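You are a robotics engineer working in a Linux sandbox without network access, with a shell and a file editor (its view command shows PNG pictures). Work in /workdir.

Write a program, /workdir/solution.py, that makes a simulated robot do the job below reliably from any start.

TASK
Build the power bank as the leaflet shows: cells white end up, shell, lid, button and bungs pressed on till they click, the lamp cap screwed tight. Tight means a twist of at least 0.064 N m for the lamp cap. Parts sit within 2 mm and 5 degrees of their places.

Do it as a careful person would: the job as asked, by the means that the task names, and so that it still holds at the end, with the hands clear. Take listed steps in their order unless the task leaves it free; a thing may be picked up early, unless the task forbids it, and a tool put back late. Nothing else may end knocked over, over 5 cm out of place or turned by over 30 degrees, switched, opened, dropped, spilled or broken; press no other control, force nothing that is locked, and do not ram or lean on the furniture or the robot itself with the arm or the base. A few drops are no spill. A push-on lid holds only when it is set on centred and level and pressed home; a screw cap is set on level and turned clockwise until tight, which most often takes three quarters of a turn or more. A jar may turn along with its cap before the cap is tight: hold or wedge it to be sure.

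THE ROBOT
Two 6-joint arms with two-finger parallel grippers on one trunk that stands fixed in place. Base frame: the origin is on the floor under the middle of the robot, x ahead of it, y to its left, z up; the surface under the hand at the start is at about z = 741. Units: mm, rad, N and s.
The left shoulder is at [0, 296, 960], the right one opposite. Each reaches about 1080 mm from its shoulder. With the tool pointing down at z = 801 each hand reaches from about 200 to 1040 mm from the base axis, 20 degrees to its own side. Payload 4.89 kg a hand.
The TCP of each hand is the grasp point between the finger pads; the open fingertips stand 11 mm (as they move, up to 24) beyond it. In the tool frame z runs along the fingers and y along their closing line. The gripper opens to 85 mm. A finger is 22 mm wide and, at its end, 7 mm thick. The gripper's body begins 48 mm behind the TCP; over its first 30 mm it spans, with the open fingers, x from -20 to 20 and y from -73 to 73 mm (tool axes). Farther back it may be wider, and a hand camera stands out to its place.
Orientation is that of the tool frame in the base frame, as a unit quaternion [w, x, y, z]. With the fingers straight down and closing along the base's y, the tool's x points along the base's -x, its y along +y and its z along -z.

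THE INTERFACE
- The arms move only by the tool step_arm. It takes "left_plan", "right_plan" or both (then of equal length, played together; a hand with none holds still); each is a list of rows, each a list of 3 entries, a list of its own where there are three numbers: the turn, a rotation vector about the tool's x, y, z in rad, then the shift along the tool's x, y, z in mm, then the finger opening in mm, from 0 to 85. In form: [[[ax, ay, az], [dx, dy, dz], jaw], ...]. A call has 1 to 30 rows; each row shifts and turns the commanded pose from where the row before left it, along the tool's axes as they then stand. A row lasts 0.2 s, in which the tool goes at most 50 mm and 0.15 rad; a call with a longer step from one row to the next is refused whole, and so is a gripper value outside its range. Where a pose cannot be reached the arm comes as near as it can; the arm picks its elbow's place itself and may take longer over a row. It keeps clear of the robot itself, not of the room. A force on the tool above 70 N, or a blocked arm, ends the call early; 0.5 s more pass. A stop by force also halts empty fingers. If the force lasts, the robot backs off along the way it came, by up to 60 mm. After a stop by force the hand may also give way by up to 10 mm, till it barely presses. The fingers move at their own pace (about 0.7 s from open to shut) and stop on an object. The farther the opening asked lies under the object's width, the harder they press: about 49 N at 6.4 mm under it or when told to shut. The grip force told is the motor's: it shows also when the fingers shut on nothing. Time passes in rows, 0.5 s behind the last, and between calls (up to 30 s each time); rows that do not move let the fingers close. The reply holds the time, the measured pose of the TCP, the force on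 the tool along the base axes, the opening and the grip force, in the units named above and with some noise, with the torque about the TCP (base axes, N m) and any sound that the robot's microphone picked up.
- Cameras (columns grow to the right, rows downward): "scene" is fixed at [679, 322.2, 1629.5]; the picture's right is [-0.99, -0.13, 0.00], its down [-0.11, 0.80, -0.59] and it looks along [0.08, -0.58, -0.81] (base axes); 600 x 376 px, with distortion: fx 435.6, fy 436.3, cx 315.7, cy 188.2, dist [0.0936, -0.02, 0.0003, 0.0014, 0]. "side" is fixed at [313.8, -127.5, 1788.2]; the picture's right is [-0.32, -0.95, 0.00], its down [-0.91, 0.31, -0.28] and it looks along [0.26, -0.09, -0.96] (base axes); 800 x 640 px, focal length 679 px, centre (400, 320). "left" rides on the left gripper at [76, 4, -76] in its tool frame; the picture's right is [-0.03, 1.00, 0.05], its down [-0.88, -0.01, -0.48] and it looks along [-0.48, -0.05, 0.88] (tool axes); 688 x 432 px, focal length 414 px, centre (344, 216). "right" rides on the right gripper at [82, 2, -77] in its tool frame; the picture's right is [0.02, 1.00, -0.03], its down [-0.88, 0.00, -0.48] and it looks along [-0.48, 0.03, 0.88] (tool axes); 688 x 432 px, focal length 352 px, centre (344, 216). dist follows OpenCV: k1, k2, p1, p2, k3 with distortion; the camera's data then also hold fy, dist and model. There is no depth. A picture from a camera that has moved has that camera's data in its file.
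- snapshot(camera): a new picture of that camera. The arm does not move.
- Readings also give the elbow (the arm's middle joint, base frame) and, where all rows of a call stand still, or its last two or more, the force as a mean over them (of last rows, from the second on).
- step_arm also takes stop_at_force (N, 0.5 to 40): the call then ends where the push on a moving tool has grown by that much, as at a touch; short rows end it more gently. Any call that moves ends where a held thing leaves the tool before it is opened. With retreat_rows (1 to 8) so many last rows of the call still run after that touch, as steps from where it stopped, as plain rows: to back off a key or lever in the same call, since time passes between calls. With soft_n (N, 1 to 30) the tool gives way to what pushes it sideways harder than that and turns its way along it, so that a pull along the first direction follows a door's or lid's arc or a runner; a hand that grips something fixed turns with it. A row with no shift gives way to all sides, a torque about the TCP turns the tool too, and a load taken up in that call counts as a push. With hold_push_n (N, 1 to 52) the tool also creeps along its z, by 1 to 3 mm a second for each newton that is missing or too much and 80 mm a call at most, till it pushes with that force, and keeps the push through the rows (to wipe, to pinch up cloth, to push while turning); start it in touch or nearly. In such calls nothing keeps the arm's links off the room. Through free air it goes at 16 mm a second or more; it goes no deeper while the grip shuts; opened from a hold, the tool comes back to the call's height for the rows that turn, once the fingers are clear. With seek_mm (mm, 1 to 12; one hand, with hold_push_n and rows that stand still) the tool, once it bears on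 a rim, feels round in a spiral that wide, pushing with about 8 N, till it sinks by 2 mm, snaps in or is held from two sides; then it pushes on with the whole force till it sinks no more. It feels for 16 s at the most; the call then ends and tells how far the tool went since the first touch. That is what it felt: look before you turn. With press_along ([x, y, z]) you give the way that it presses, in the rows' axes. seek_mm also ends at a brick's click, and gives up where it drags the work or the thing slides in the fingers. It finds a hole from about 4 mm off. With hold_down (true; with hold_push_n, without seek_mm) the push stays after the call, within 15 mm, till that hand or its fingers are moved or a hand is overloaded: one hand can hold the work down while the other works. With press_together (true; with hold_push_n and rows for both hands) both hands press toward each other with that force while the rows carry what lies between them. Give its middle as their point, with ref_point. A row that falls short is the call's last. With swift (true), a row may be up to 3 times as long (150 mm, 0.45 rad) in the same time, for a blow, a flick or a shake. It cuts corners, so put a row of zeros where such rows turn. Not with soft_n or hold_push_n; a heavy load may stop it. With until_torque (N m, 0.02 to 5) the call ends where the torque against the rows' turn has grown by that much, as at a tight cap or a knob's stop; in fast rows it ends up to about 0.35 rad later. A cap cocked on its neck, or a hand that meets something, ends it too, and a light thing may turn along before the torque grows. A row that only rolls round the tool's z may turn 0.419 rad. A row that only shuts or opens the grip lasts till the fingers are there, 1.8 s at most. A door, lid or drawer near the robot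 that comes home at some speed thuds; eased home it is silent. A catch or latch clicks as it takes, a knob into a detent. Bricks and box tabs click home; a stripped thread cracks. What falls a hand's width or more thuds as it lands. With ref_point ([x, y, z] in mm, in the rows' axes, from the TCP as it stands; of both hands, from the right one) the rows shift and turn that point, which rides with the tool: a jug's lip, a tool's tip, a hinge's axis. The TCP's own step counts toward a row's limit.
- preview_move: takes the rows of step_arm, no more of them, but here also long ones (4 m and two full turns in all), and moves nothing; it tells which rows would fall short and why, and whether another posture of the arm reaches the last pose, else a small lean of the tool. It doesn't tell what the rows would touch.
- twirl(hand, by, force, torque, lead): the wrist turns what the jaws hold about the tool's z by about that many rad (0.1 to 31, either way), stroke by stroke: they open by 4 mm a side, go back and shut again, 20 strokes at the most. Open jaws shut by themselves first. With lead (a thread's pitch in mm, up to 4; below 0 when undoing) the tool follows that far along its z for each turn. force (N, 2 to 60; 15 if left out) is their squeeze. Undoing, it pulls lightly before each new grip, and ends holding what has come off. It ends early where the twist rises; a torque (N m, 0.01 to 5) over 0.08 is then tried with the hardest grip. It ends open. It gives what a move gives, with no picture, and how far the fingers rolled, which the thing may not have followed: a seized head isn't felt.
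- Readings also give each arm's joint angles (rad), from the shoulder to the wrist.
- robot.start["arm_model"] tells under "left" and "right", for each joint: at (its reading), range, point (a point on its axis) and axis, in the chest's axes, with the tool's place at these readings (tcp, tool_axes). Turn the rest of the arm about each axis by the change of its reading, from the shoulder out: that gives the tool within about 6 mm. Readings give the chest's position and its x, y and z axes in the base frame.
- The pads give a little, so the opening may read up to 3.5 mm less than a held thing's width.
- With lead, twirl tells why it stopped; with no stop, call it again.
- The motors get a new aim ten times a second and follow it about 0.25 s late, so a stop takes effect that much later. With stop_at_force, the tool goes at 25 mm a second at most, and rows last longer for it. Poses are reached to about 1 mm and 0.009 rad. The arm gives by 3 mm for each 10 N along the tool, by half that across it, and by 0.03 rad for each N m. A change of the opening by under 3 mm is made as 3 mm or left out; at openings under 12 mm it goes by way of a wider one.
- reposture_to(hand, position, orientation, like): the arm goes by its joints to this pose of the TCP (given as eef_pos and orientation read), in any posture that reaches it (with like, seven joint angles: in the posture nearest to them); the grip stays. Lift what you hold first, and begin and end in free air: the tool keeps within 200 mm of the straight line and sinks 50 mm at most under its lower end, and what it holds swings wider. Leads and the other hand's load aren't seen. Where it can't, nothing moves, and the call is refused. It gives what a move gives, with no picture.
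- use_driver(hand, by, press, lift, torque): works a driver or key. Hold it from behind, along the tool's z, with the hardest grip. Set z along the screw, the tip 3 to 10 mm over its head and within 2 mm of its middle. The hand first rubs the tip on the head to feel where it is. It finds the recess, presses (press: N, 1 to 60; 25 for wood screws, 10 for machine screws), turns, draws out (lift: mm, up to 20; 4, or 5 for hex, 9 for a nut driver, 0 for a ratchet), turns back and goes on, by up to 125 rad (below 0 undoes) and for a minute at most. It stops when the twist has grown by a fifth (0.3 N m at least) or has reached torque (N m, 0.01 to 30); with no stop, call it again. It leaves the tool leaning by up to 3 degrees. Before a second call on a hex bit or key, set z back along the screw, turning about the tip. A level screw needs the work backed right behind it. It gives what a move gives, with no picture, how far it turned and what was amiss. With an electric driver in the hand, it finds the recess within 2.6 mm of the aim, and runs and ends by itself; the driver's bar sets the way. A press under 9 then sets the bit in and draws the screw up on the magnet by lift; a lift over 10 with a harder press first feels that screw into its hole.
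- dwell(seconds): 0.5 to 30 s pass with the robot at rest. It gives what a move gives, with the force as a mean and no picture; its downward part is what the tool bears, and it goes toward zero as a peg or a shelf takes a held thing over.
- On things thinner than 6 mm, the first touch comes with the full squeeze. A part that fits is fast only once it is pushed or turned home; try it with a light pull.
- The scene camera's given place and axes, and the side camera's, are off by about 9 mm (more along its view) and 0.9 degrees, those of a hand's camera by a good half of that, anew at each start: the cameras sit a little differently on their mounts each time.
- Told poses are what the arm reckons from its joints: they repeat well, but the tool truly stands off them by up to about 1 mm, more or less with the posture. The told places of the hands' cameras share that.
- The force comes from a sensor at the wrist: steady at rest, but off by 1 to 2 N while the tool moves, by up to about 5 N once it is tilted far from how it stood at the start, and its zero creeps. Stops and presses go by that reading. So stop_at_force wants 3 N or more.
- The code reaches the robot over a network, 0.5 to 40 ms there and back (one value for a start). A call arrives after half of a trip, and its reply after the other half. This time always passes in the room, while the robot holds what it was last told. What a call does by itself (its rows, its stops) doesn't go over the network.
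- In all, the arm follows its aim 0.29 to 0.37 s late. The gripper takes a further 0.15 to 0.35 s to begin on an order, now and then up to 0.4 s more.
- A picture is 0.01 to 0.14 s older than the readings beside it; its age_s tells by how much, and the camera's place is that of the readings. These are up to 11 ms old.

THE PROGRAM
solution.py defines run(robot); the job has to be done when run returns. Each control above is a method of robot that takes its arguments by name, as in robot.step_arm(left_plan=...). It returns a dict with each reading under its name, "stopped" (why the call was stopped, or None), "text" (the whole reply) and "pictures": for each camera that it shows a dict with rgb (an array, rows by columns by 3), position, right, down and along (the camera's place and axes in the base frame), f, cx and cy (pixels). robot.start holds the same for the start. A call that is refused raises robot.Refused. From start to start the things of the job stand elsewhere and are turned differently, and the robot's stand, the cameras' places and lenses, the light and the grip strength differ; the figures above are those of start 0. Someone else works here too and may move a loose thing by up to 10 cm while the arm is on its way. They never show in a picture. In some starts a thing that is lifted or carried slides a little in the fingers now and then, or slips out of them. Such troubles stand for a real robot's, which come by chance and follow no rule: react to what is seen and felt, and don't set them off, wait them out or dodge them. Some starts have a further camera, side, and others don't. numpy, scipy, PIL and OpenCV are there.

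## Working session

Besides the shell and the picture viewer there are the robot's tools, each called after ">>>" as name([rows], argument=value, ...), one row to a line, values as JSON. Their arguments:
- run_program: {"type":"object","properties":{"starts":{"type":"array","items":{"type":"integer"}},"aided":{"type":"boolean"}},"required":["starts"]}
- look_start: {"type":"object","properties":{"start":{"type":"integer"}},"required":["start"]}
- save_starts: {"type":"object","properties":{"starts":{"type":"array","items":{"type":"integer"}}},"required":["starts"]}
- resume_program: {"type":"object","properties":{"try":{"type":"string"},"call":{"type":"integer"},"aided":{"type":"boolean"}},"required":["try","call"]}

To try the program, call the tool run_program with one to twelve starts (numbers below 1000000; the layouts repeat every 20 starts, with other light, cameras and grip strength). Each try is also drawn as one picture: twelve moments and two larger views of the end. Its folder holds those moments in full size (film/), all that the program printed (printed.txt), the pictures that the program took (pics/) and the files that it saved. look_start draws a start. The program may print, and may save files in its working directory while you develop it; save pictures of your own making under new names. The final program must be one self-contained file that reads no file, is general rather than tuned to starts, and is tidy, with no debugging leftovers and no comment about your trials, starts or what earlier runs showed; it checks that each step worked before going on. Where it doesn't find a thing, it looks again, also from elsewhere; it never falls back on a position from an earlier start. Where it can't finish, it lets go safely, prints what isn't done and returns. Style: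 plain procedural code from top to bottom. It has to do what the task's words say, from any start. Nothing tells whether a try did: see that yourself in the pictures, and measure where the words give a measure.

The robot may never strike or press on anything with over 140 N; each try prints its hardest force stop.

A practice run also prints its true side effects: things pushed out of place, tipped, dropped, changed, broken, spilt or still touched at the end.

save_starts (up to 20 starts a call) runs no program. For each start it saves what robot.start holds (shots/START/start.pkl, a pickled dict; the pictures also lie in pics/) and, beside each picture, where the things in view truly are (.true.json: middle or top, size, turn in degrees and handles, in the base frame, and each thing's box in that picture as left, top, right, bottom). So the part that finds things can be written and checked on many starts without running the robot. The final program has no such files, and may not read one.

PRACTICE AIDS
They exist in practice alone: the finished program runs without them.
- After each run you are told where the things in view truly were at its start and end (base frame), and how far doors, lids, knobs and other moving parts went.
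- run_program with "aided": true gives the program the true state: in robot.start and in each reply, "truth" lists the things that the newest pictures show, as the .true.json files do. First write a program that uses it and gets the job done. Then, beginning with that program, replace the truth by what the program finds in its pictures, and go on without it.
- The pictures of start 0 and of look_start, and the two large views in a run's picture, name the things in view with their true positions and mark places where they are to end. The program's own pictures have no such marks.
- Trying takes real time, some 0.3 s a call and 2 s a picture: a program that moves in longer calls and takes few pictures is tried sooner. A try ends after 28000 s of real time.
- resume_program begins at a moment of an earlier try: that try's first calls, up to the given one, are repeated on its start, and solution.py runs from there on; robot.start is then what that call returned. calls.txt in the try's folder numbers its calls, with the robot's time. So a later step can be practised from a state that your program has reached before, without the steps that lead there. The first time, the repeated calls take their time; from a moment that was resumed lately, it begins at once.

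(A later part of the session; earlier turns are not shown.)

```bash
cd /workdir/dev && cat src/h_*.py src/i_*.py
```

```text
# ---------------------------------------------------------------- choosing a grip

def grip_of(hold):
    """The tool's pose in the part's frame."""
    scale = STATE["scale"]
    tool = DOWN @ spin(0, hold["tilt"], 0)
    pad = apply(tool, [[x, 0, tip_depth(hold["width"] * scale) - z] for x in range(-11, 12) for z in range(30)])
    lift = hold["low"] * scale - pad[:, 2].min()
    middle = pad[pad[:, 2] + lift <= hold["high"] * scale, 0].mean()
    place = upright([*np.multiply(hold["point"], scale), lift], hold["yaw"])
    return invert(hold["frame"]) @ place @ shift(hold["aside"] - middle, 0, 0) @ tool


def jaw_for(hold):
    return min(85.0, hold["width"] * STATE["scale"] + hold["spare"])


def hand_gap(tool, jaw, things):
    """The room in mm that the hand has to spare from the table and these things."""
    balls = moved_balls(tool, hand_balls(jaw))
    large = balls[:, 3] > 10
    balls[:, 3] += 3 * large
    return min((balls[:, 2] - balls[:, 3] - 12 * large).min() - STATE["table"] + 2.5, things_gap(balls, things))


def backed(tool, distance):
    return tool @ shift(0, 0, -distance)


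def holds_of(kind, pose, askew=False):
    """The holds on a part. If it lies askew, the same faces may also be taken from whichever side is up."""
    holds = PARTS[kind]["holds"]
    for plain in [way for way in holds if askew and way["tilt"] == way["aside"] == 0]:
        centre = invert(plain["frame"]) @ upright([*plain["point"], (plain["low"] + plain["high"]) / 2], plain["yaw"])
        up = (pose @ centre)[2]
        frame = invert(centre @ spin(0, np.arctan2(up[0], up[2]), 0))
        (x, y, z), frame[:3, 3] = -frame[:3, 3], 0
        heights = apply(frame, PARTS[kind]["hull"])[:, 2]
        low = max(z - 7, heights.min() + min(1.5, np.ptp(heights) - 2.5))
        holds = holds + hold(plain["width"], low, z + 1, [(x, y)], BOTH_WAYS, STEEP + FLAT + (-.57, -.75), (0, -3, 3),
                             plain["cost"], frame=frame, spare=9, squeeze=plain["squeeze"], fetch=plain["fetch"])
    return [{**way, "grip": grip_of(way)} for way in holds]


def access(hand, kind, pose, hold, others):
    """The best way to have this hold on a part at this pose, as (cost, tool pose); the cost is infinite if there is none."""
    jaw, grip = jaw_for(hold), hold["grip"]
    best = np.inf, None
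    for turn in PARTS[kind]["turns"]:
        tool = pose @ spin(0, 0, turn) @ grip
        if tool[2, 2] > -0.4 or abs(tool[2, 1]) > 0.7:
            continue
        cost = 0.3 * abs(roll_of(hand, tool)) + 10 * abs(tool[2, 1])
        cost += sum(6 / (1 + (length(apply(snag, PADS) - apply(tool, PADS)).mean() / 12) ** 2) for snag in STATE["snags"])
        room = cost < best[0] and min(room_gap(hand, place, jaw) for place in (tool, raised(backed(tool, LOOK_BACK), jaw)))
        if room > 5:
            gap = min(hand_gap(backed(tool, back), jaw, others) for back in (0, 12, 25, 45))
            sweep = np.vstack([moved_balls(backed(tool, back), hand_balls(jaw)) for back in range(0, 16, 3)])
            own = things_gap(sweep, [{"kind": kind, "pose": pose}])
            cost += 0.2 * max(0, 20 - room) + 2 * max(0, 3 - gap, 2 - own) + 0.1 * max(0, 10 - gap)
            if min(gap, own) > 0.3 and cost < best[0]:
                best = cost, tool
    return best


def plan(thing, goals, fetching=False):
    """The best hand and hold to take a thing to one of the goals, or None."""
    kind, others = thing["kind"], [other for other in STATE["things"] if other is not thing]
    best = {"cost": np.inf}
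    for hold in sorted(holds_of(kind, thing["pose"], thing["askew"]), key=lambda hold: hold["cost"]):
        for hand, extra in (("right", 0), ("left", 3 if fetching or kind in CARDS else np.inf)):
            cost = hold["cost"] + extra + STATE[hand]["shy"]
            if cost < best["cost"] and "reckoning" in STATE[hand] and (fetching or not hold["fetch"]):
                taking, take = access(hand, kind, thing["pose"], hold, others)
                for goal, far in goals:
                    if cost + taking + far < best["cost"]:
                        putting, put = access(hand, kind, goal, hold, others)
                        if cost + taking + far + putting < best["cost"]:
                            best = {"cost": cost + taking + far + putting, "hand": hand, "hold": hold, "take": take,
                                    "goal": put @ invert(hold["grip"])}
    return best if "hand" in best else None


# ---------------------------------------------------------------- picking up and setting down

def close_looks(hand, hover):
    """Two pictures of what lies before the hand at this pose: one from the side, then one from there."""
    high = backed(hover, (raised(hover, 85) - hover)[2, 3] / -hover[2, 2])
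    views = []
    for roll in sorted((1.3, -1.3, 0.7, -0.7), key=lambda roll: (-abs(roll), abs(roll_of(hand, hover) + roll))):
        side = raised(high @ spin(0, 0, roll), 85)
        if not views and room_gap(hand, side, 85) > 8:
            travel(hand, side, 85)
            views.append(snap(hand))
    travel(hand, hover, 85)
    return views + [snap(hand)]


def take_aim(thing, way):
    """Has a close look at a thing. Returns the tool's pose for the planned hold on it."""
    kind, hand = thing["kind"], way["hand"]
    take_turn(hand)
    views = close_looks(hand, backed(way["take"], LOOK_BACK))
    pose, _ = refined(kind, views, thing["pose"], (10, 5, 3, 2), thing["askew"])
    share = refined(kind, views[-1:], pose, (2,), thing["askew"])[1]
    note(kind, hand, way["hold"]["tilt"], way["hold"]["aside"], "cost", way["cost"], "share", share, six(invert(thing["pose"]) @ pose), "z", pose[2, 3] - STATE["table"])
    if share < (0.2 if thing["askew"] else 0.35):
        forget(thing)
        lose(kind, thing["pose"], "is not where it was seen")
    take = pose @ invert(thing["pose"]) @ way["take"]
    thing["pose"] = pose
    take_stock(views)
    if length(apply(take, PADS) - apply(way["take"], PADS)).mean() > 6:
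        raise Trouble(f"the {kind} lies otherwise than it seemed")
    return take


def pick_up(thing, way):
    """Takes a thing in the planned way and lifts it."""
    kind, hand, hold = thing["kind"], way["hand"], way["hold"]
    take = take_aim(thing, way)
    width = hold["width"] * STATE["scale"]
    shut = max(0, width - hold["squeeze"])
    least = (width + shut) / 2
    set_jaw(hand, jaw_for(hold))
    if settle(hand, backed(take, 30)) or glide(hand, take, 4, stop_at_force=6):
        mishap = "could not be reached, as the fingers met something"
    elif not thing["askew"] and noted("last look", refined(kind, [snap(hand)], thing["pose"], (3, 2))[1]) < 0.18:
        mishap = "is no longer between the fingers"
    else:
        set_jaw(hand, shut)
        note("grip", opening(hand) - width, STATE["reply"][hand + "_force"])
        mishap = None if max(least, width - 3.5) < opening(hand) < width + 2.5 else "was not gripped as it should be"
    if mishap:
        STATE["snags"].append(take)
        set_jaw(hand, jaw_for(hold))
        glide(hand, backed(take, LOOK_BACK), 9)
        forget(thing)
        lose(kind, thing["pose"], mishap)
    miss = invert(told(hand)) @ take
    STATE[hand]["load"] = {
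        "kind": kind, "hold": hold, "least": least, "down": down_in_hand(hand), "askew": thing["askew"],
        "origin": take @ invert(hold["grip"]), "balls": np.insert(hull_of(kind), 3, 2.0, axis=1),
        "grip": shift(miss[0, 3], 0, miss[2, 3]) @ spin(0, rotation_vector(miss)[1], 0) @ invert(hold["grip"])}
    forget(thing)
    glide(hand, shift(0, 0, 25) @ take, 5)


def down_in_hand(hand):
    """The angle from the fingers' direction to straight down."""
    return np.arctan2(*-STATE[hand]["aim"][2, [0, 2]])


def look_in_hand(hand):
    """Measures how far the load has slid and turned between the pads."""
    load = STATE[hand]["load"]
    kind, grip, card = load["kind"], load["grip"], load["kind"] in CARDS
    view, loops = {**snap(hand), "told": STATE[hand]["mount"]}, held_loops(kind)
    pivot = shift(*apply(grip, 2 * middle_of(kind, STANDING))) if card else shift(0, 0, tip_depth(opening(hand)) - 8)
    downs = np.linspace(load["down"], down_in_hand(hand), 1 + int(15 * abs(load["down"] - down_in_hand(hand))))
    swung = [pivot @ spin(0, turn, 0) @ invert(pivot) @ grip for turn in (np.arange(-0.1, 0.101, 0.01) if card else [0])]
    start = ranked([view], loops, [shift(*apply(spin(0, down, 0), [0, 0, way])) @ pose
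                                   for way in np.arange(-14, 20, 0.5) for down in downs for pose in swung])[0]
    axes, aside = pivot @ spin(0, downs.mean(), 0), 2.0 * (len(downs) > 1)
    slid, share, _, _ = fit([view], loops, start, axes, [aside, 0.3, 3, 0.003, 0.05 * card, 0.003], (4, 2, 2))
    turned, better, _, _ = fit([view], loops, start, axes, [3, 0.3, 3, 0.003, 0.1, 0.003], (12, 6, 3, 2))
    if better > max(share + 0.25, 0.55) and kind not in SMALL:
        slid = turned
    sights = unit(hull_of(kind, grip) - eye(view)[:3, 3])
    if card or length(np.cross(sights, hull_of(kind, slid) - hull_of(kind, grip))).max() > 1.7:
        load["grip"] = slid
    note("in hand", share, better, six(invert(axes) @ slid @ invert(grip) @ axes)[[0, 1, 2, 4]], "" if load["grip"] is grip or card else "SLID")


def holding_at(hand, pose):
    """The tool's pose that brings the load to this pose."""
    return pose @ invert(STATE[hand]["load"]["grip"])


def height_over(hand, goal):
    return (told_load(hand) - goal)[2, 3] / STATE["scale"]


def press(hand, forces):
    """Pushes straight down, harder and harder, till a sound is heard."""
    for force in forces:
        if not STATE["sounds"]:
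            aim = STATE[hand]["aim"]
            inward = SPLAY * force * unit((STATE[hand]["base"] - aim[:3, 3]) * [1, 1, 0])
            follow(hand, [shift(*inward * min(row / 3, 1)) @ aim for row in range(1, 7)],
                   hold_push_n=force, press_along=(-aim[2, :3]).tolist())
            note("press", force, STATE["reply"][hand + "_force"], (told(hand) - aim)[:3, 3], STATE["sounds"])


def lower(hand, goal, step):
    """Lowers the load to a goal, feeling round for it if it stands up on something. Tells whether it went in."""
    entry = step["entry"] * STATE["scale"] + 3
    STATE["sounds"] = []
    for tried, (x, y) in enumerate(PROBES):
        if tried:
            glide(hand, shift(0, 0, max(8, goal[2, 3] + entry + 3 - told_load(hand)[2, 3])) @ STATE[hand]["aim"], 5)
        if x == y == 0:
            travel(hand, raised(holding_at(hand, goal), STATE[hand]["jaw"], load_balls(hand)))
            look_in_hand(hand)
        put = holding_at(hand, goal)
        across = unit(put[:3, 1] * [1, 1, 0])
        put = shift(*x * np.cross(across, [0, 0, -1]) + y * across) @ put
        settle(hand, shift(0, 0, entry) @ put)
        glide(hand, shift(0, 0, -8) @ put, 1.2, stop_at_force=step["push"])
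        note("down", x, y, height_over(hand, goal), STATE["reply"].get("heard"))
        if STATE["sounds"] or height_over(hand, goal) < step["seated"]:
            return True
    return False


def let_go(hand):
    """Opens the fingers and draws them off the load."""
    load, STATE[hand]["load"] = STATE[hand]["load"], None
    set_jaw(hand, jaw_for(load["hold"]))
    glide(hand, backed(STATE[hand]["aim"], 45), 9)


def set_down(hand, goal):
    """Leaves the load at a place. A part that lay askew may settle otherwise, and is looked at anew."""
    kind, askew = STATE[hand]["load"]["kind"], STATE[hand]["load"]["askew"]
    down = lower(hand, goal, stage(kind, None, 20, 5, 4))
    let_go(hand)
    if down and not askew:
        add_loose(kind, goal, fetched=True)
    else:
        STATE["astray"][kind] = goal


def free_places(thing):
    """Poses for a thing where a fresh picture shows bare table before the holder, each with a cost."""
    kind, bench = thing["kind"], STATE["bench"]
    take_turn("right")
    view = look_at("right", apply(bench, [-60, -210, 0]), yaw_of(bench) + np.pi / 2, 0.25, 440)
    if view is None:
        return []
    image = np.log(cv2.GaussianBlur(view["rgb"], (0, 0), 1.2) + 25)
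    bare = np.float32(cv2.morphologyEx(image, cv2.MORPH_GRADIENT, np.ones((3, 3))).max(2) < 0.06)
    paint(view, padded(thing, 6), bare, 1)
    for other in STATE["things"]:
        if other is not thing:
            paint(view, padded(other, 0), bare, 0)
    x, y = np.meshgrid(np.arange(-460, 360, 2), np.arange(FRONT_Y, 0, 2))
    ground = apply(bench, np.stack([x, y, 0 * x], -1))
    clutter = 1 - sample(bare * view["free"], project(view, ground))
    rests = PARTS[kind]["rests"][:None if thing["askew"] or tilt_of(thing["pose"]) > 0.5 else 1]
    lifts = (0, 4, 8) if thing["askew"] and kind in SMALL else (0,)
    places = []
    for rest in rests:
        for yaw in (0,) if rest is STANDING and PARTS[kind]["turns"] is ALL_ROUND else ALL_ROUND[::2]:
            outline = apply(spin(0, 0, yaw), rectangle(*np.ptp(hull_of(kind, rest), axis=0)[:2] + 48, 0))
            foot = cv2.fillConvexPoly(np.zeros((131, 131), np.float32), np.int32(outline[:, :2] / 2 + 65.5), 1)
            costs = 200 * cv2.filter2D(clutter, -1, foot / foot.sum()) + np.hypot(x + 80, y + 200) / 200
            costs[(y + outline[:, 1].min() < FRONT_Y + 30) | (abs(x + 50) > 270)] = np.inf
            for _ in range(4):
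                best = np.unravel_index(costs.argmin(), costs.shape)
                places += [(resting(kind, rest, ground[best], yaw_of(bench) + yaw, lift),
                            costs[best] + lift + 25 * (rest is not rests[0])) for lift in lifts if costs[best] < 15]
                costs[np.hypot(x - x[best], y - y[best]) < 70] = np.inf
    note("free", len(places), np.sort([cost for _, cost in places])[:12:3])
    return places


def fetch(thing):
    """Brings a thing to a free place, upright if that can be done. Tells whether a hand got at it."""
    way = plan(thing, free_places(thing), fetching=True)
    if way:
        pick_up(thing, way)
        set_down(way["hand"], way["goal"])
    return way is not None
```

```bash
cd /workdir/dev && cat src/j_*.py hook.py build.sh rep.sh
```

```text
# ---------------------------------------------------------------- building

def goal_of(step):
    return fitted("holder")[0]["pose"] @ shift(*np.multiply(step["place"], STATE["scale"]))


def sits_at(pose, goal):
    return np.abs(pose - goal)[:3, 3].max() < 4 and tilt_of(pose) < 0.12


def inspect(hand, kind, goal):
    """The pose in which the part is seen at its goal, or None if it is not."""
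    views = close_looks(hand, backed(STATE[hand]["aim"], 25))
    loops = held_loops(kind)[kind == "cell":]
    if kind in CARDS:
        start = ranked(views, loops, [goal @ spin(0, lean, 0) for lean in np.arange(-0.07, 0.071, 0.005)])[0]
        pose, share, _, _ = fit(views, loops, start, goal, [0.3, 1, 2, 0, 0.03, 0.02])
    else:
        pose, share, _, _ = fit(views, loops, goal, goal, [2, 2, 2, 0, 0, 0.03])
    note("SEEN", kind, share, six(invert(goal) @ pose))
    return pose if share > 0.3 and sits_at(pose, goal) else None


def clicked():
    """Whether the part was heard to snap home and has not popped off since."""
    return STATE["sounds"][-1:] in (["snap"], ["click"])


def click_home(hand, kind, goal):
    """Presses the load on and lets go. If it has not clicked by then, the fingertips push on its top."""
    press(hand, PUSHES[1:-2])
    note("in", height_over(hand, goal))
    let_go(hand)
    hold = holds_of(kind, goal)[0]
    jaw = hold["width"] * STATE["scale"] - 8
    _, tool = access(hand, kind, goal, hold, STATE["things"])
    for _ in range(2):
        if not clicked() and tool is not None:
            tool[2, 3] = goal[2, 3] + hold["high"] * STATE["scale"] + tip_depth(jaw)
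            travel(hand, backed(tool, 40), jaw)
            settle(hand, backed(tool, 12))
            STATE["sounds"] = []
            glide(hand, backed(tool, -5), 1.2, stop_at_force=5)
            press(hand, PUSHES)
            glide(hand, backed(tool, 40), 9)
    if not clicked():
        lose(kind, goal, "did not click")


def twirl(hand, angle):
    """Turns the cap. Tells whether the wrist felt it go tight."""
    command(hand, "twirl", hand=hand, by=angle, force=25, torque=TWIST, lead=float(np.sign(angle)))
    resync(hand)
    note("twirl", STATE["reply"]["fingers rolled"], STATE["reply"]["stopped"], STATE["sounds"])
    return "torque asked" in str(STATE["reply"]["stopped"])


def screw_home(hand, goal):
    """Turns the cap from its place on the neck till it is tight and is seen to be down on the lid."""
    load, STATE[hand]["load"] = STATE[hand]["load"], None
    pose, home = goal, goal @ shift(0, 0, -THREAD * STATE["scale"])
    tight = False
    for _ in range(4):
        tool = shift(0, 0, (pose - goal)[2, 3]) @ goal @ load["hold"]["grip"]
        if length((told(hand) - tool)[:3, 3]) > 3:
            set_jaw(hand, jaw_for(load["hold"]))
            settle(hand, backed(tool, 20))
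            glide(hand, tool, 4, stop_at_force=6)
        if tight:
            twirl(hand, -5.0)       # it went tight too soon, so it is turned back to find the thread
        tight = twirl(hand, 30.0)
        glide(hand, backed(STATE[hand]["aim"], 45), 9, jaw_for(load["hold"]))
        pose = inspect(hand, "cap", shift(0, 0, 1) @ home)
        if pose is None:
            lose("cap", goal, "does not sit on its neck")
        if tight and (pose - home)[2, 3] < 1.4:
            return
    raise Stuck("the cap does not get tight")


def choose(kind, goal):
    """The loose part that is best to take, and the way to take it straight to the goal, if there is one."""
    if not loose(kind):
        search(kind)
    if not loose(kind):
        raise Stuck(f"no loose {kind} is to be seen")
    likely = sorted(loose(kind), key=lambda thing: -thing["share"])[:PARTS[kind]["count"] - len(fitted(kind))]
    options = [(plan(thing, [(goal, 0)]), thing) for thing in likely]
    way, thing = min(options, key=lambda option: (not sits_at(option[1]["pose"], goal), option[1]["askew"],
                                                  option[0]["cost"] if option[0] else np.inf))
    return thing, way


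def fit_part(step):
    """One go at a step. Tells whether the part is now in place, not just brought nearer."""
    kind, goal = step["kind"], goal_of(step)
    thing, way = choose(kind, goal)
    if sits_at(thing["pose"], goal) and not step["finish"]:
        thing["fitted"] = True
        return True
    awkward = way is None or kind not in CARDS and (thing["askew"] or way["cost"] > 7 and not thing["fetched"])
    if awkward and fetch(thing):
        return False
    if way is None:
        forget(thing)
        lose(kind, thing["pose"], "lies where no hand gets at it")
    hand, goal = way["hand"], STATE[way["hand"]]["reckoning"] @ way["goal"]
    pick_up(thing, way)
    if not lower(hand, goal, step):
        raise Trouble(f"the {kind} does not go in")
    if step["finish"] == "screw":
        screw_home(hand, goal)
    elif step["finish"] == "click":
        click_home(hand, kind, goal)
        inspect(hand, kind, goal)  #DEV
    else:
        let_go(hand)
        if inspect(hand, kind, goal) is None:
            lose(kind, goal, "is not seen in its place")
    STATE["things"].append({"kind": kind, "pose": way["goal"], "fitted": True})
    return True


def make_room():
    """Moves a part that the growing power bank would hem in. Tells whether there is none left."""
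    things = STATE["things"]
    case = [{"kind": step["kind"], "pose": goal_of(step)} for step in STEPS if step["finish"]]
    for thing in [thing for kind in SMALL + ("spacer", "plate", "lid") for thing in loose(kind)]:
        if things_gap(np.array([[*thing["pose"][:3, 3], 70]]), case) < 0:
            STATE["things"] = things + case
            way = plan(thing, [(thing["pose"], 0)], fetching=True)
            STATE["things"] = things
            if (way is None or way["cost"] > 12) and not thing["fetched"] and fetch(thing):
                return False
    return True


def clear_hand(hand):
    """Puts back what the hand still holds, and draws it up."""
    arm = STATE[hand]
    if arm["load"]:
        glide(hand, raised(arm["aim"], arm["jaw"], load_balls(hand)), 5)
        set_down(hand, arm["load"]["origin"])
    if raised(arm["aim"], arm["jaw"])[2, 3] > arm["aim"][2, 3] + 1:
        glide(hand, raised(arm["aim"], arm["jaw"]), 15)


def persist(action, *arguments):
    """Has go after go at something, tidying up in between. Tells whether it got done."""
    for hand in OTHER:
        STATE[hand]["shy"] = 0
    for attempt in range(12):
        try:
            for hand in OTHER if attempt else []:
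                clear_hand(hand)
            mark()
            for kind in list(STATE["astray"]):
                search(kind)
            if action(*arguments):
                return True
        except Trouble as trouble:
            print(trouble)
            note("TROUBLE", trouble, STATE["reply"]["stopped"], STATE["reply"].get("heard"))
    return False


def steps_left():
    return STEPS[sum(thing["fitted"] and thing["kind"] != "holder" for thing in STATE["things"]):]


def retire(hand):
    """Leaves the hand empty and out of the way. A load that cannot be put back is set down where it is."""
    for attempt in range(2):
        try:
            if attempt and STATE[hand]["load"]:
                glide(hand, shift(0, 0, STATE["table"] - told(hand)[2, 3]) @ STATE[hand]["aim"], 3, stop_at_force=4)
                let_go(hand)
            clear_hand(hand)
            return park(hand)
        except (Trouble, Stuck) as trouble:
            print(trouble)


def run(robot):
    STATE.clear()
    STATE.update(robot=robot, reply=robot.start, table=741.0, scale=1.0, things=[], astray={}, stands=[], snags=[],
                 sounds=[], knocks=0, surveys=0)
    for hand in OTHER:
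        STATE[hand] = read_arm(robot.start, hand)
        note_parked(hand)
    try:
        for hand in OTHER:
            park(hand)
        find_holder()
        find_parts()
        enlist_left()
        persist(make_room)
        for step in STEPS:
            if not persist(fit_part, step):
                raise Stuck(f"the {step['kind']} could not be fitted")
    except (Trouble, Stuck) as trouble:
        print(trouble)
    for hand in OTHER:
        retire(hand)
    print("not done: " + ", ".join(step["kind"] for step in steps_left()) if steps_left() else "the power bank is built")


import pickle as _pickle, time as _time
np.set_printoptions(precision=2, suppress=True, linewidth=160)
_C = {"call": 0, "truth": None}
class _Spy:
    def __init__(self, robot):
        self._robot, self.start, self.Refused = robot, robot.start, robot.Refused
    def __getattr__(self, name):
        def call(**k):
            r = getattr(self._robot, name)(**k)
            _C["call"] += 1
            _C["truth"] = r.get("truth")
            if name == "snapshot":
                _C["raw"] = r["pictures"][k["camera"]]["rgb"]
            else:
                with open("log.txt", "a") as f:
                    h = "left" if "left_plan" in k or k.get("hand") == "left" else "right"
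                    extra = [l for l in r["text"].split("\n") if not l.startswith(("time_s", "left_", "right_", "chest")) and "joints allow" not in l]
                    print(_C["call"], name[:5], h[0], {a: b for a, b in k.items() if "plan" not in a} or "", r["time_s"], r[h + "_eef_pos"], "F", r[h + "_force"], "M", r[h + "_moment"], "o", r[h + "_opening"], r[h + "_grasp_force"], " | ".join(extra), file=f)
            return r
        return call
def _state():
    state = {k: v for k, v in STATE.items() if k not in ("robot", "reply")}
    state["reply"] = {k: v for k, v in STATE["reply"].items() if k not in ("pictures", "arm_model")}
    for h in ("left", "right"):
        if state[h]["load"]:
            state[h] = {**state[h], "load": {k: v for k, v in state[h]["load"].items() if k != "view"}}
    return state
_snap = snap
def snap(hand):
    view = _snap(hand)
    raw = {k: view[k] for k in ("hand", "told", "f", "centre", "jaw")}
    raw["png"] = cv2.imencode(".png", _C["raw"])[1]
    import inspect as _i
    tag = "/".join(f.function for f in _i.stack(0)[1:4])
    _pickle.dump({"view": raw, "state": _state(), "truth": _C["truth"], "tag": tag}, open("v%04d.pkl" % _C["call"], "wb"))
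    return view
def mark(name=""):
    _pickle.dump(_state(), open("s%04d.pkl" % _C["call"], "wb"))
def note(*a):
    with open("notes.txt", "a") as f:
        print(_C["call"], *[round(float(x), 2) if isinstance(x, (float, np.floating)) else x for x in a], file=f)
def noted(name, value):
    note(name, value); return value
def six(pose):
    return np.r_[pose[:3, 3], np.degrees(rotation_vector(pose))].round(1)
def patch_state():
    for k, v in dict(knocks=0, snags=[], astray={}, surveys=1).items(): STATE.setdefault(k, v)
    STATE["right"].setdefault("reckoning", np.eye(4))
    if STATE["left"].get("calibrated"): STATE["left"].setdefault("reckoning", np.eye(4))
    for h in OTHER: STATE[h].setdefault("shy", 0)
    for t in STATE["things"]: t.setdefault("askew", False); t.setdefault("fetched", False)
def build():
    try:
        for step in steps_left()[:globals().get("_STEPS")]:
            if not persist(fit_part, step): break
    except (Trouble, Stuck) as trouble:
        print(trouble)
    for hand in OTHER:
        retire(hand)
    print("left:", len(steps_left()))
_run = run
def run(robot):
    spy = _Spy(robot)
    if "_RESUME" in globals():
        _C["call"] = _RESUME[0]
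        STATE.update(_pickle.loads(_RESUME[1]), robot=spy)
        if "right_eef_pos" in robot.start:
            STATE["reply"] = robot.start
        patch_state()
        return globals().get("resumed", build)()
    return _run(spy)
#!/bin/bash
# build.sh [extra files...] : solution.py = src/*.py + extras
cd /workdir/dev; cat src/*.py "$@" > ../solution.py; python3 -m py_compile ../solution.py && rm -rf ../__pycache__
#!/bin/bash
# rep.sh RUN : troubles per start
for d in /workdir/runs/$(printf %03d $1)_*; do echo "== ${d##*start} $(tail -1 $d/printed.txt)"; grep -E "TROUBLE|SLID|examined|pop|missing \['|^[0-9]+ left" $d/notes.txt | cut -c1-${2:-110}; done
```

```bash
cd /workdir/dev && ./rep.sh 30 | awk '!seen[substr($0,index($0," "))]++ || /^==/' ; cat st.py st2.py off.py w.py
```

```text
== 83 the power bank is built
41 left [-0.8 -0.5 -1.4  0.   0.   0.1] 0.05
472 in hand 0.61 0.91 [-0.4  0.1 -1.5 -2.7] SLID
506 in hand 0.62 0.94 [-1.3  0.1 -1.3 -0.2] SLID
566 in hand 0.52 0.76 [ 0.   0.2 12.7  0. ] SLID
610 in hand 0.38 0.66 [1.7 0.1 0.9 1.1] SLID
== 87 not done: cell, cell, cell, cell, cell, cell, cell, cell, divider, board, spacer, plate, shell, lid, button, cap, bung, bung
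28 missing ['button'] True 0.93 738.89
53 left [-0.2 -0.2  0.2  0.   0.  -0. ] -0.1
53 TROUBLE no free way for the left hand None None
== 88 the power bank is built
41 left [-0.6  0.5 -0.6  0.   0.   0.1] -0.02
182 TROUBLE the cell slipped out of the fingers stopped in row 1 (right hand): the held thing left the tool; t
197 examined cell 0.65 0.8 [-291.3  -68.5    4.4] 0.04
216 in hand 0.61 0.61 [ 0.   0.1 11.3 -0. ] SLID
434 in hand 0.94 0.99 [ 0.   0.2 -2.2  0. ] SLID
456 TROUBLE the shell slipped out of the fingers stopped in row 8 (left hand): the held thing left the tool; t
473 examined shell 0.82 0.55 [ -24.6 -200.    26.3] 90.49
522 examined shell 0.73 0.67 [ -83.9 -207.1    0.9] 0.23
541 in hand 0.65 0.85 [0.  0.2 4.9 0. ] SLID
571 in hand 0.54 0.8 [ 2.5  0.2  0.1 -0.4] SLID
== 89 not done: cell, cell, cell, cell, cell, cell, cell, cell, divider, board, spacer, plate, shell, lid, button, cap, bung, bung
41 left [-0.3  0.   0.5  0.   0.   0. ] -0.08
== 92 the power bank is built
41 left [-0.3 -0.2 -0.4  0.   0.  -0.2] -0.24
463 in hand 0.71 0.72 [-0.4  1.  -0.9  0. ] SLID
636 TROUBLE the bung is no longer between the fingers None None
651 examined bung 0.87 0.81 [117.7 -63.5   6. ] 90.42
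708 in hand 0.44 0.9 [-0.  -0.   4.2 -0. ] SLID
735 examined bung 0.88 0.85 [ -76.5 -206.8    5.7] 89.32
775 examined bung 0.87 0.94 [-120.2 -168.5    0.8] 4.24
== 93 the power bank is built
41 left [ 0.6 -0.2 -0.3  0.   0.   0.1] -0.11
== 95 the power bank is built
41 left [-0.   0.5 -0.7  0.   0.   0.1] 0.51
115 TROUBLE the cell slipped out of the fingers stopped in row 6 (right hand): the held thing left the tool; t
131 examined cell 0.85 0.87 [-236.8 -176.9    8.9] 89.99
230 TROUBLE the cell slipped out of the fingers stopped in row 7 (right hand): the held thing left the tool; t
245 examined cell 0.62 0.76 [-149.7 -115.8    6.1] 18.69
315 examined cell 0.67 0.93 [ -79.8 -200.6    0. ] 0.2
355 TROUBLE the cell slipped out of the fingers stopped in row 5 (right hand): the held thing left the tool; t
371 examined cell 0.84 0.88 [-234.1 -176.4    8.7] 90.02
411 examined cell 0.66 0.93 [ -80.1 -201.    -0.1] 0.15
508 in hand 0.39 0.59 [ 0.  -0.   4.6 -0. ] SLID
== 98 the power bank is built
41 left [ 0.2 -0.4 -0.4  0.   0.  -0.1] -0.35
== 99 the power bank is built
41 left [ 0.7  0.1  0.1  0.   0.  -0.2] 0.23
427 in hand 1.0 1.0 [-3.  -0.2 12.1  0. ] SLID
443 TROUBLE the shell lies otherwise than it seemed None None
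462 TROUBLE the shell slipped out of the fingers stopped in row 8 (right hand): the held thing left the tool; 
477 examined shell 0.92 0.75 [-124.1 -202.4   35.4] 80.08
517 examined shell 0.92 0.66 [ -87.6 -207.     0.9] 0.52
530 in hand 0.47 0.77 [-0.7 -0.1  5.4  0.2] SLID
708 TROUBLE the bung slipped out of the fingers stopped in row 5 (right hand): the held thing left the tool; t
723 examined bung 0.92 0.77 [ 34.8 -78.7   0.9] 6.16
import glob,re,sys,collections
R=collections.defaultdict(list); LL=collections.defaultdict(list); PK=collections.defaultdict(list)
for d in sorted(sum([glob.glob(f'/workdir/runs/{int(a):03d}_*') for a in sys.argv[1:]],[])):
    k=None
    for l in open(d+'/notes.txt'):
        w=l.split()
        if len(w)>3 and w[2] in('left','right') and 'cost' in l: k=w[1]; pr=[];dn=[]; snd=''
        elif w[1]=='last': LL[k].append(float(w[4]))
        elif w[1]=='down': dn.append(float(w[4]))
        elif w[1]=='press': pr.append(w[2]); snd=l[l.rindex('['):].strip()
        elif w[1]=='in' and len(w)==3:
            PK[k].append(len(dn))
            if k!='cell': R[k].append('%.1f'%dn[-1]+('>%s>%.1f'%(pr[-1],float(w[2])) if pr else '')+('' if snd in("['snap']",'') else snd))
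for k in PK: print(k,'pecks',dict(collections.Counter(PK[k])),'last',sorted(LL[k])[:4],' '.join(R[k]))
import glob,re,sys,numpy as np
np.set_printoptions(precision=2,suppress=True,linewidth=170)
rows=[]
for d in sorted(sum([glob.glob(f'/workdir/runs/{int(a):03d}_*') for a in sys.argv[1:]],[])):
    prev=None
    for l in open(d+'/log.txt'):
        m=re.search(r'\d (\[[^\]]*\]) F (\[[^\]]*\]) M',l)
        if not m: continue
        p,F=np.array(eval(m[1])),np.array(eval(m[2]))
        h=re.search(r"'hold_push_n': (\d+)",l)
        if h and 'seek' not in l:
            o=p[:2]-[60,-420]; r=np.linalg.norm(o); o/=r; a=np.array([-o[1],o[0]])
            rows.append([int(h[1]),r,F[2],F[:2]@o,F[:2]@a,(p-prev)[:2]@o,(p-prev)[:2]@a,'pop' in l])
        prev=p
R=np.array(rows,float)
for f in sorted(set(R[:,0])):
    A=R[R[:,0]==f]; print(f,len(A),'mean',A[:,1:].mean(0),'sd',A[:,1:].std(0))
c=(R[:,5]-.15*R[:,3])/R[:,2]; ca=(R[:,6]-.15*R[:,4])/R[:,2]
for lo in range(500,900,75):
    m=(R[:,1]>=lo)&(R[:,1]<lo+75)
    if m.any(): print(lo,m.sum(),np.median(c[m]).round(3),c[m].std().round(3),np.median(ca[m]).round(3))
import glob, pickle, sys, os, time
exec(''.join(open(f).read() for f in sorted(glob.glob('/workdir/dev/src/*.py'))))
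np.set_printoptions(precision=2, suppress=True, linewidth=160)
def load(path):
    d = pickle.load(open(path, 'rb'))
    STATE.clear(); STATE.update(d['state'])
    return d['view']
def bgr(view): return np.ascontiguousarray(view['rgb'][..., ::-1])
def sheet(ims, cols, out='/workdir/dev/v.png', sc=1):
    ims = [cv2.resize(i, None, fx=sc, fy=sc, interpolation=cv2.INTER_CUBIC if sc > 1 else cv2.INTER_AREA) for i in ims]
    H = max(i.shape[0] for i in ims); W = max(i.shape[1] for i in ims)
    ims = [cv2.copyMakeBorder(i, 0, H - i.shape[0], 0, W - i.shape[1], 0) for i in ims]
    while len(ims) % cols: ims.append(ims[0] * 0)
    cv2.imwrite(out, np.vstack([np.hstack(ims[j:j + cols]) for j in range(0, len(ims), cols)]))
TRUTH = pickle.load(open('/workdir/dev/truth.pkl', 'rb'))
def folder(s): return glob.glob(f'/workdir/runs/0[01][901]_start{s}')[-1]
def views(s, tag=None):
    out = []
    for f in sorted(glob.glob(folder(s) + '/v*.pkl')):
        d = pickle.load(open(f, 'rb'))
        t = d['state'].get('tag') or 'calib'
        if tag is None or t == tag:
            out.append((t, d['view'], d['state']))
    return out
def use(state): STATE.clear(); STATE.update(state)
def views(s, tag=None):
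    out = []; white = {}
    for f in sorted(glob.glob(folder(s) + '/v*.pkl')):
        d = pickle.load(open(f, 'rb'))
        t = d['state'].get('tag') or 'calib'
        h = d['view']['hand']
        if h not in white or tag is None or t == tag or (not isinstance(tag, str) and t in tag):
            use(d['state'])
            if h in white: STATE[h]['white'] = white[h]
            v = prepared(d['view']); white[h] = STATE[h]['white']
            if tag is None or t == tag or (not isinstance(tag, str) and t in tag):
                out.append((t, v, d['state']))
    return out
def bgr(view): return np.ascontiguousarray(np.clip(view['rgb'][..., ::-1], 0, 255).astype(np.uint8))
NAMES = {'purple cell': 'cell', 'fibre divider': 'divider', 'charging board': 'board', 'cell spacer': 'spacer', 'contact plate': 'plate', 'case shell': 'shell', 'case lid': 'lid', 'lamp cap': 'cap', 'button cap': 'button'}
def tpose(t):
    c = t['centre']; return upright([c[0], c[1], t['foot_top_z'][0]], np.radians(t['yaw']))
def draw(im, view, loops, pose, col=(0, 0, 255), k=1, o=(0, 0)):
    for pts, n, l in outline_samples(view, eye(view), pose, STATE['scale'], loops):
        for p in (project(view, apply(pose, pts * STATE['scale'])) - o + .5) * k - .5:
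            cv2.circle(im, (int(p[0] * 8), int(p[1] * 8)), 8, col, -1, cv2.LINE_AA, 3)
def crop(view, loops, pose, r, n=340):
    c = apply(pose, np.vstack([l['points'] for l in loops]).mean(0) * STATE['scale']); x, y = project(view, c); k = n / 2 / r
    M = np.array([[k, 0, -(x - r - .5) * k - .5], [0, k, -(y - r - .5) * k - .5]])
    im = cv2.warpAffine(bgr(view), M, (n, n), flags=cv2.INTER_CUBIC); draw(im, view, loops, pose, k=k, o=(x - r, y - r)); return im
def rundir(r, s='*'): return glob.glob(f'/workdir/runs/{r:03d}_start{s}')[0]
def V(d, n):
    d = pickle.load(open(f'{d}/v{n:04d}.pkl', 'rb')); use(d['state']); v = d['view']
    v['rgb'] = cv2.imdecode(v.pop('png'), 1); v = prepared(v); v['tag'] = d['tag']; v['truth'] = d['truth']; v['n'] = n
    return v
def nums(d): return [int(f[-8:-4]) for f in sorted(glob.glob(d + '/v????.pkl'))]
def six(pose): return np.r_[pose[:3, 3], np.degrees(rotation_vector(pose))].round(1)
def note(*a): print(*a)
def label(im, t): cv2.putText(im, str(t), (4, 14), 0, .5, (0, 255, 255)); return im
def noted(n,v): return v
def mark(*a): pass
def patch_state():
    for k, v in dict(knocks=0, snags=[], astray={}, surveys=1).items(): STATE.setdefault(k, v)
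    STATE["right"].setdefault("reckoning", np.eye(4))
    if STATE["left"].get("calibrated"): STATE["left"].setdefault("reckoning", np.eye(4))
    for h in OTHER: STATE[h].setdefault("shy", 0)
    for t in STATE.get("things",[]): t.setdefault("askew", False); t.setdefault("fetched", False)
def use(state): STATE.clear(); STATE.update(state); patch_state()
exec(open('/workdir/dev/off.py').read())
def S(r,s,n=None):
    d=rundir(r,s); f=sorted(glob.glob(d+'/s????.pkl'))[-1] if n is None else f'{d}/s{n:04d}.pkl'
    use(pickle.load(open(f,'rb'))); STATE.setdefault('knocks',0); return int(f[-8:-4])
def B(p): return apply(invert(STATE['bench']),p).round()
def parked():
    for h in OTHER:
        STATE[h]['aim']=rolled_pose(h,np.array([370,450 if h=='left' else -170,1230.]),np.array([0,0,-1.]),0); note_parked(h)
def surveys(old=True):
    for s in range(20,40) if old else []:
        vs=views(s,'survey'); use(vs[-1][2]); STATE['scale']=vs[0][2]['scale']; yield s,[v[1] for v in vs]
    for d in sorted(glob.glob('/workdir/runs/02[68]_*')):
        vs=[]
        for n in nums(d):
            v=V(d,n)
            if 'survey' in v['tag']: vs.append(v)
            if len(vs)==6: break
        yield int(d.split('start')[1]),vs
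```

```bash
cd /workdir/dev && python3 st.py 30; python3 st2.py 30; cat tr.py; ls /workdir/runs/030_start87 | head -50; tail -3 /workdir/runs/030_start87/log.txt; tail -3 /workdir/runs/030_start89/log.txt
```

```text
22.0 35 mean [737.59  21.5   -1.74  -0.35  -0.06  -0.11   0.  ] sd [63.94  0.71  1.43  1.5   0.26  0.28  0.  ]
28.0 19 mean [732.62  26.95   0.09   0.07  -0.44  -0.07   0.  ] sd [63.26  1.48  2.02  1.    0.2   0.2   0.  ]
34.0 7 mean [700.09  33.89   1.57   0.29  -0.68   0.13   0.  ] sd [59.34  0.67  1.56  0.87  0.19  0.18  0.  ]
40.0 2 mean [689.5   39.1    4.78   0.01  -0.67   0.01   0.  ] sd [87.56  0.    0.69  1.35  0.04  0.07  0.  ]
575 9 0.008 0.019 -0.007
650 16 0.006 0.019 -0.005
725 25 0.0 0.023 -0.001
800 13 -0.015 0.014 0.005
# tr.py run start : truth of the assembly at each inspect
exec(open('/workdir/dev/w.py').read())
d=rundir(int(sys.argv[1]),sys.argv[2]); last=None
for n in nums(d):
    D=pickle.load(open(f'{d}/v{n:04d}.pkl','rb')); use(D['state'])
    if not D['truth'] or 'bench' not in STATE or len(fitted('cell'))<8: continue
    out={}
    for t in D['truth']:
        p=apply(invert(STATE['bench']),t['centre'])
        if abs(p[0])<80 and abs(p[1])<30 and t['name'] in ('case shell','case lid','cell spacer','lamp cap','button cap'): out[t['name'].split()[-1][:3]+t['name'][0]]=(np.round(p,1).tolist(),round(np.ptp(t['foot_top_z']),1))
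    key={k:v for k,v in out.items() if last is None or last.get(k)!=v}
    if key: print(n,D['tag'][:30],key)
    last={**(last or {}),**out}
calls.txt
film
film.png
log.txt
notes.txt
pics
printed.txt
s0053.pkl
solution.py
v0004.pkl
v0006.pkl
v0008.pkl
v0010.pkl
v0012.pkl
v0014.pkl
v0016.pkl
v0018.pkl
v0020.pkl
v0022.pkl
v0024.pkl
v0026.pkl
v0028.pkl
v0030.pkl
v0032.pkl
v0034.pkl
v0036.pkl
v0038.pkl
v0040.pkl
v0043.pkl
v0045.pkl
v0047.pkl
v0049.pkl
v0051.pkl
v0053.pkl
48 step_ l  95.5 [531.3, -383.5, 886.3] F [0.5, -0.1, -0.7] M [-0.01, 0.06, 0.0] o 85.0 0.2 
50 step_ l  98.8 [613.7, -334.5, 886.2] F [-0.5, 0.0, -1.0] M [-0.06, -0.07, 0.02] o 85.0 0.1 
52 step_ l  102.6 [541.8, -380.1, 887.8] F [3.9, -0.4, 1.4] M [0.04, 0.51, 0.1] o 85.0 0.0 
36 step_ l  74.5 [592.7, -271.8, 897.4] F [-1.9, 0.3, -1.1] M [-0.02, -0.26, 0.0] o 85.1 0.0 
38 step_ l  78.0 [639.8, -219.4, 891.6] F [-1.1, 0.4, -0.8] M [-0.06, -0.17, 0.02] o 85.1 0.1 
40 step_ l  80.8 [596.0, -269.2, 894.1] F [-1.7, 0.9, -0.5] M [-0.09, -0.25, -0.12] o 85.1 0.0 Traceback (most recent call last):
  File "/workdir/dev/st.py", line 8, in <module>
    elif w[1]=='last': LL[k].append(float(w[4]))
                                          ~^^^
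IndexError: list index out of range
```

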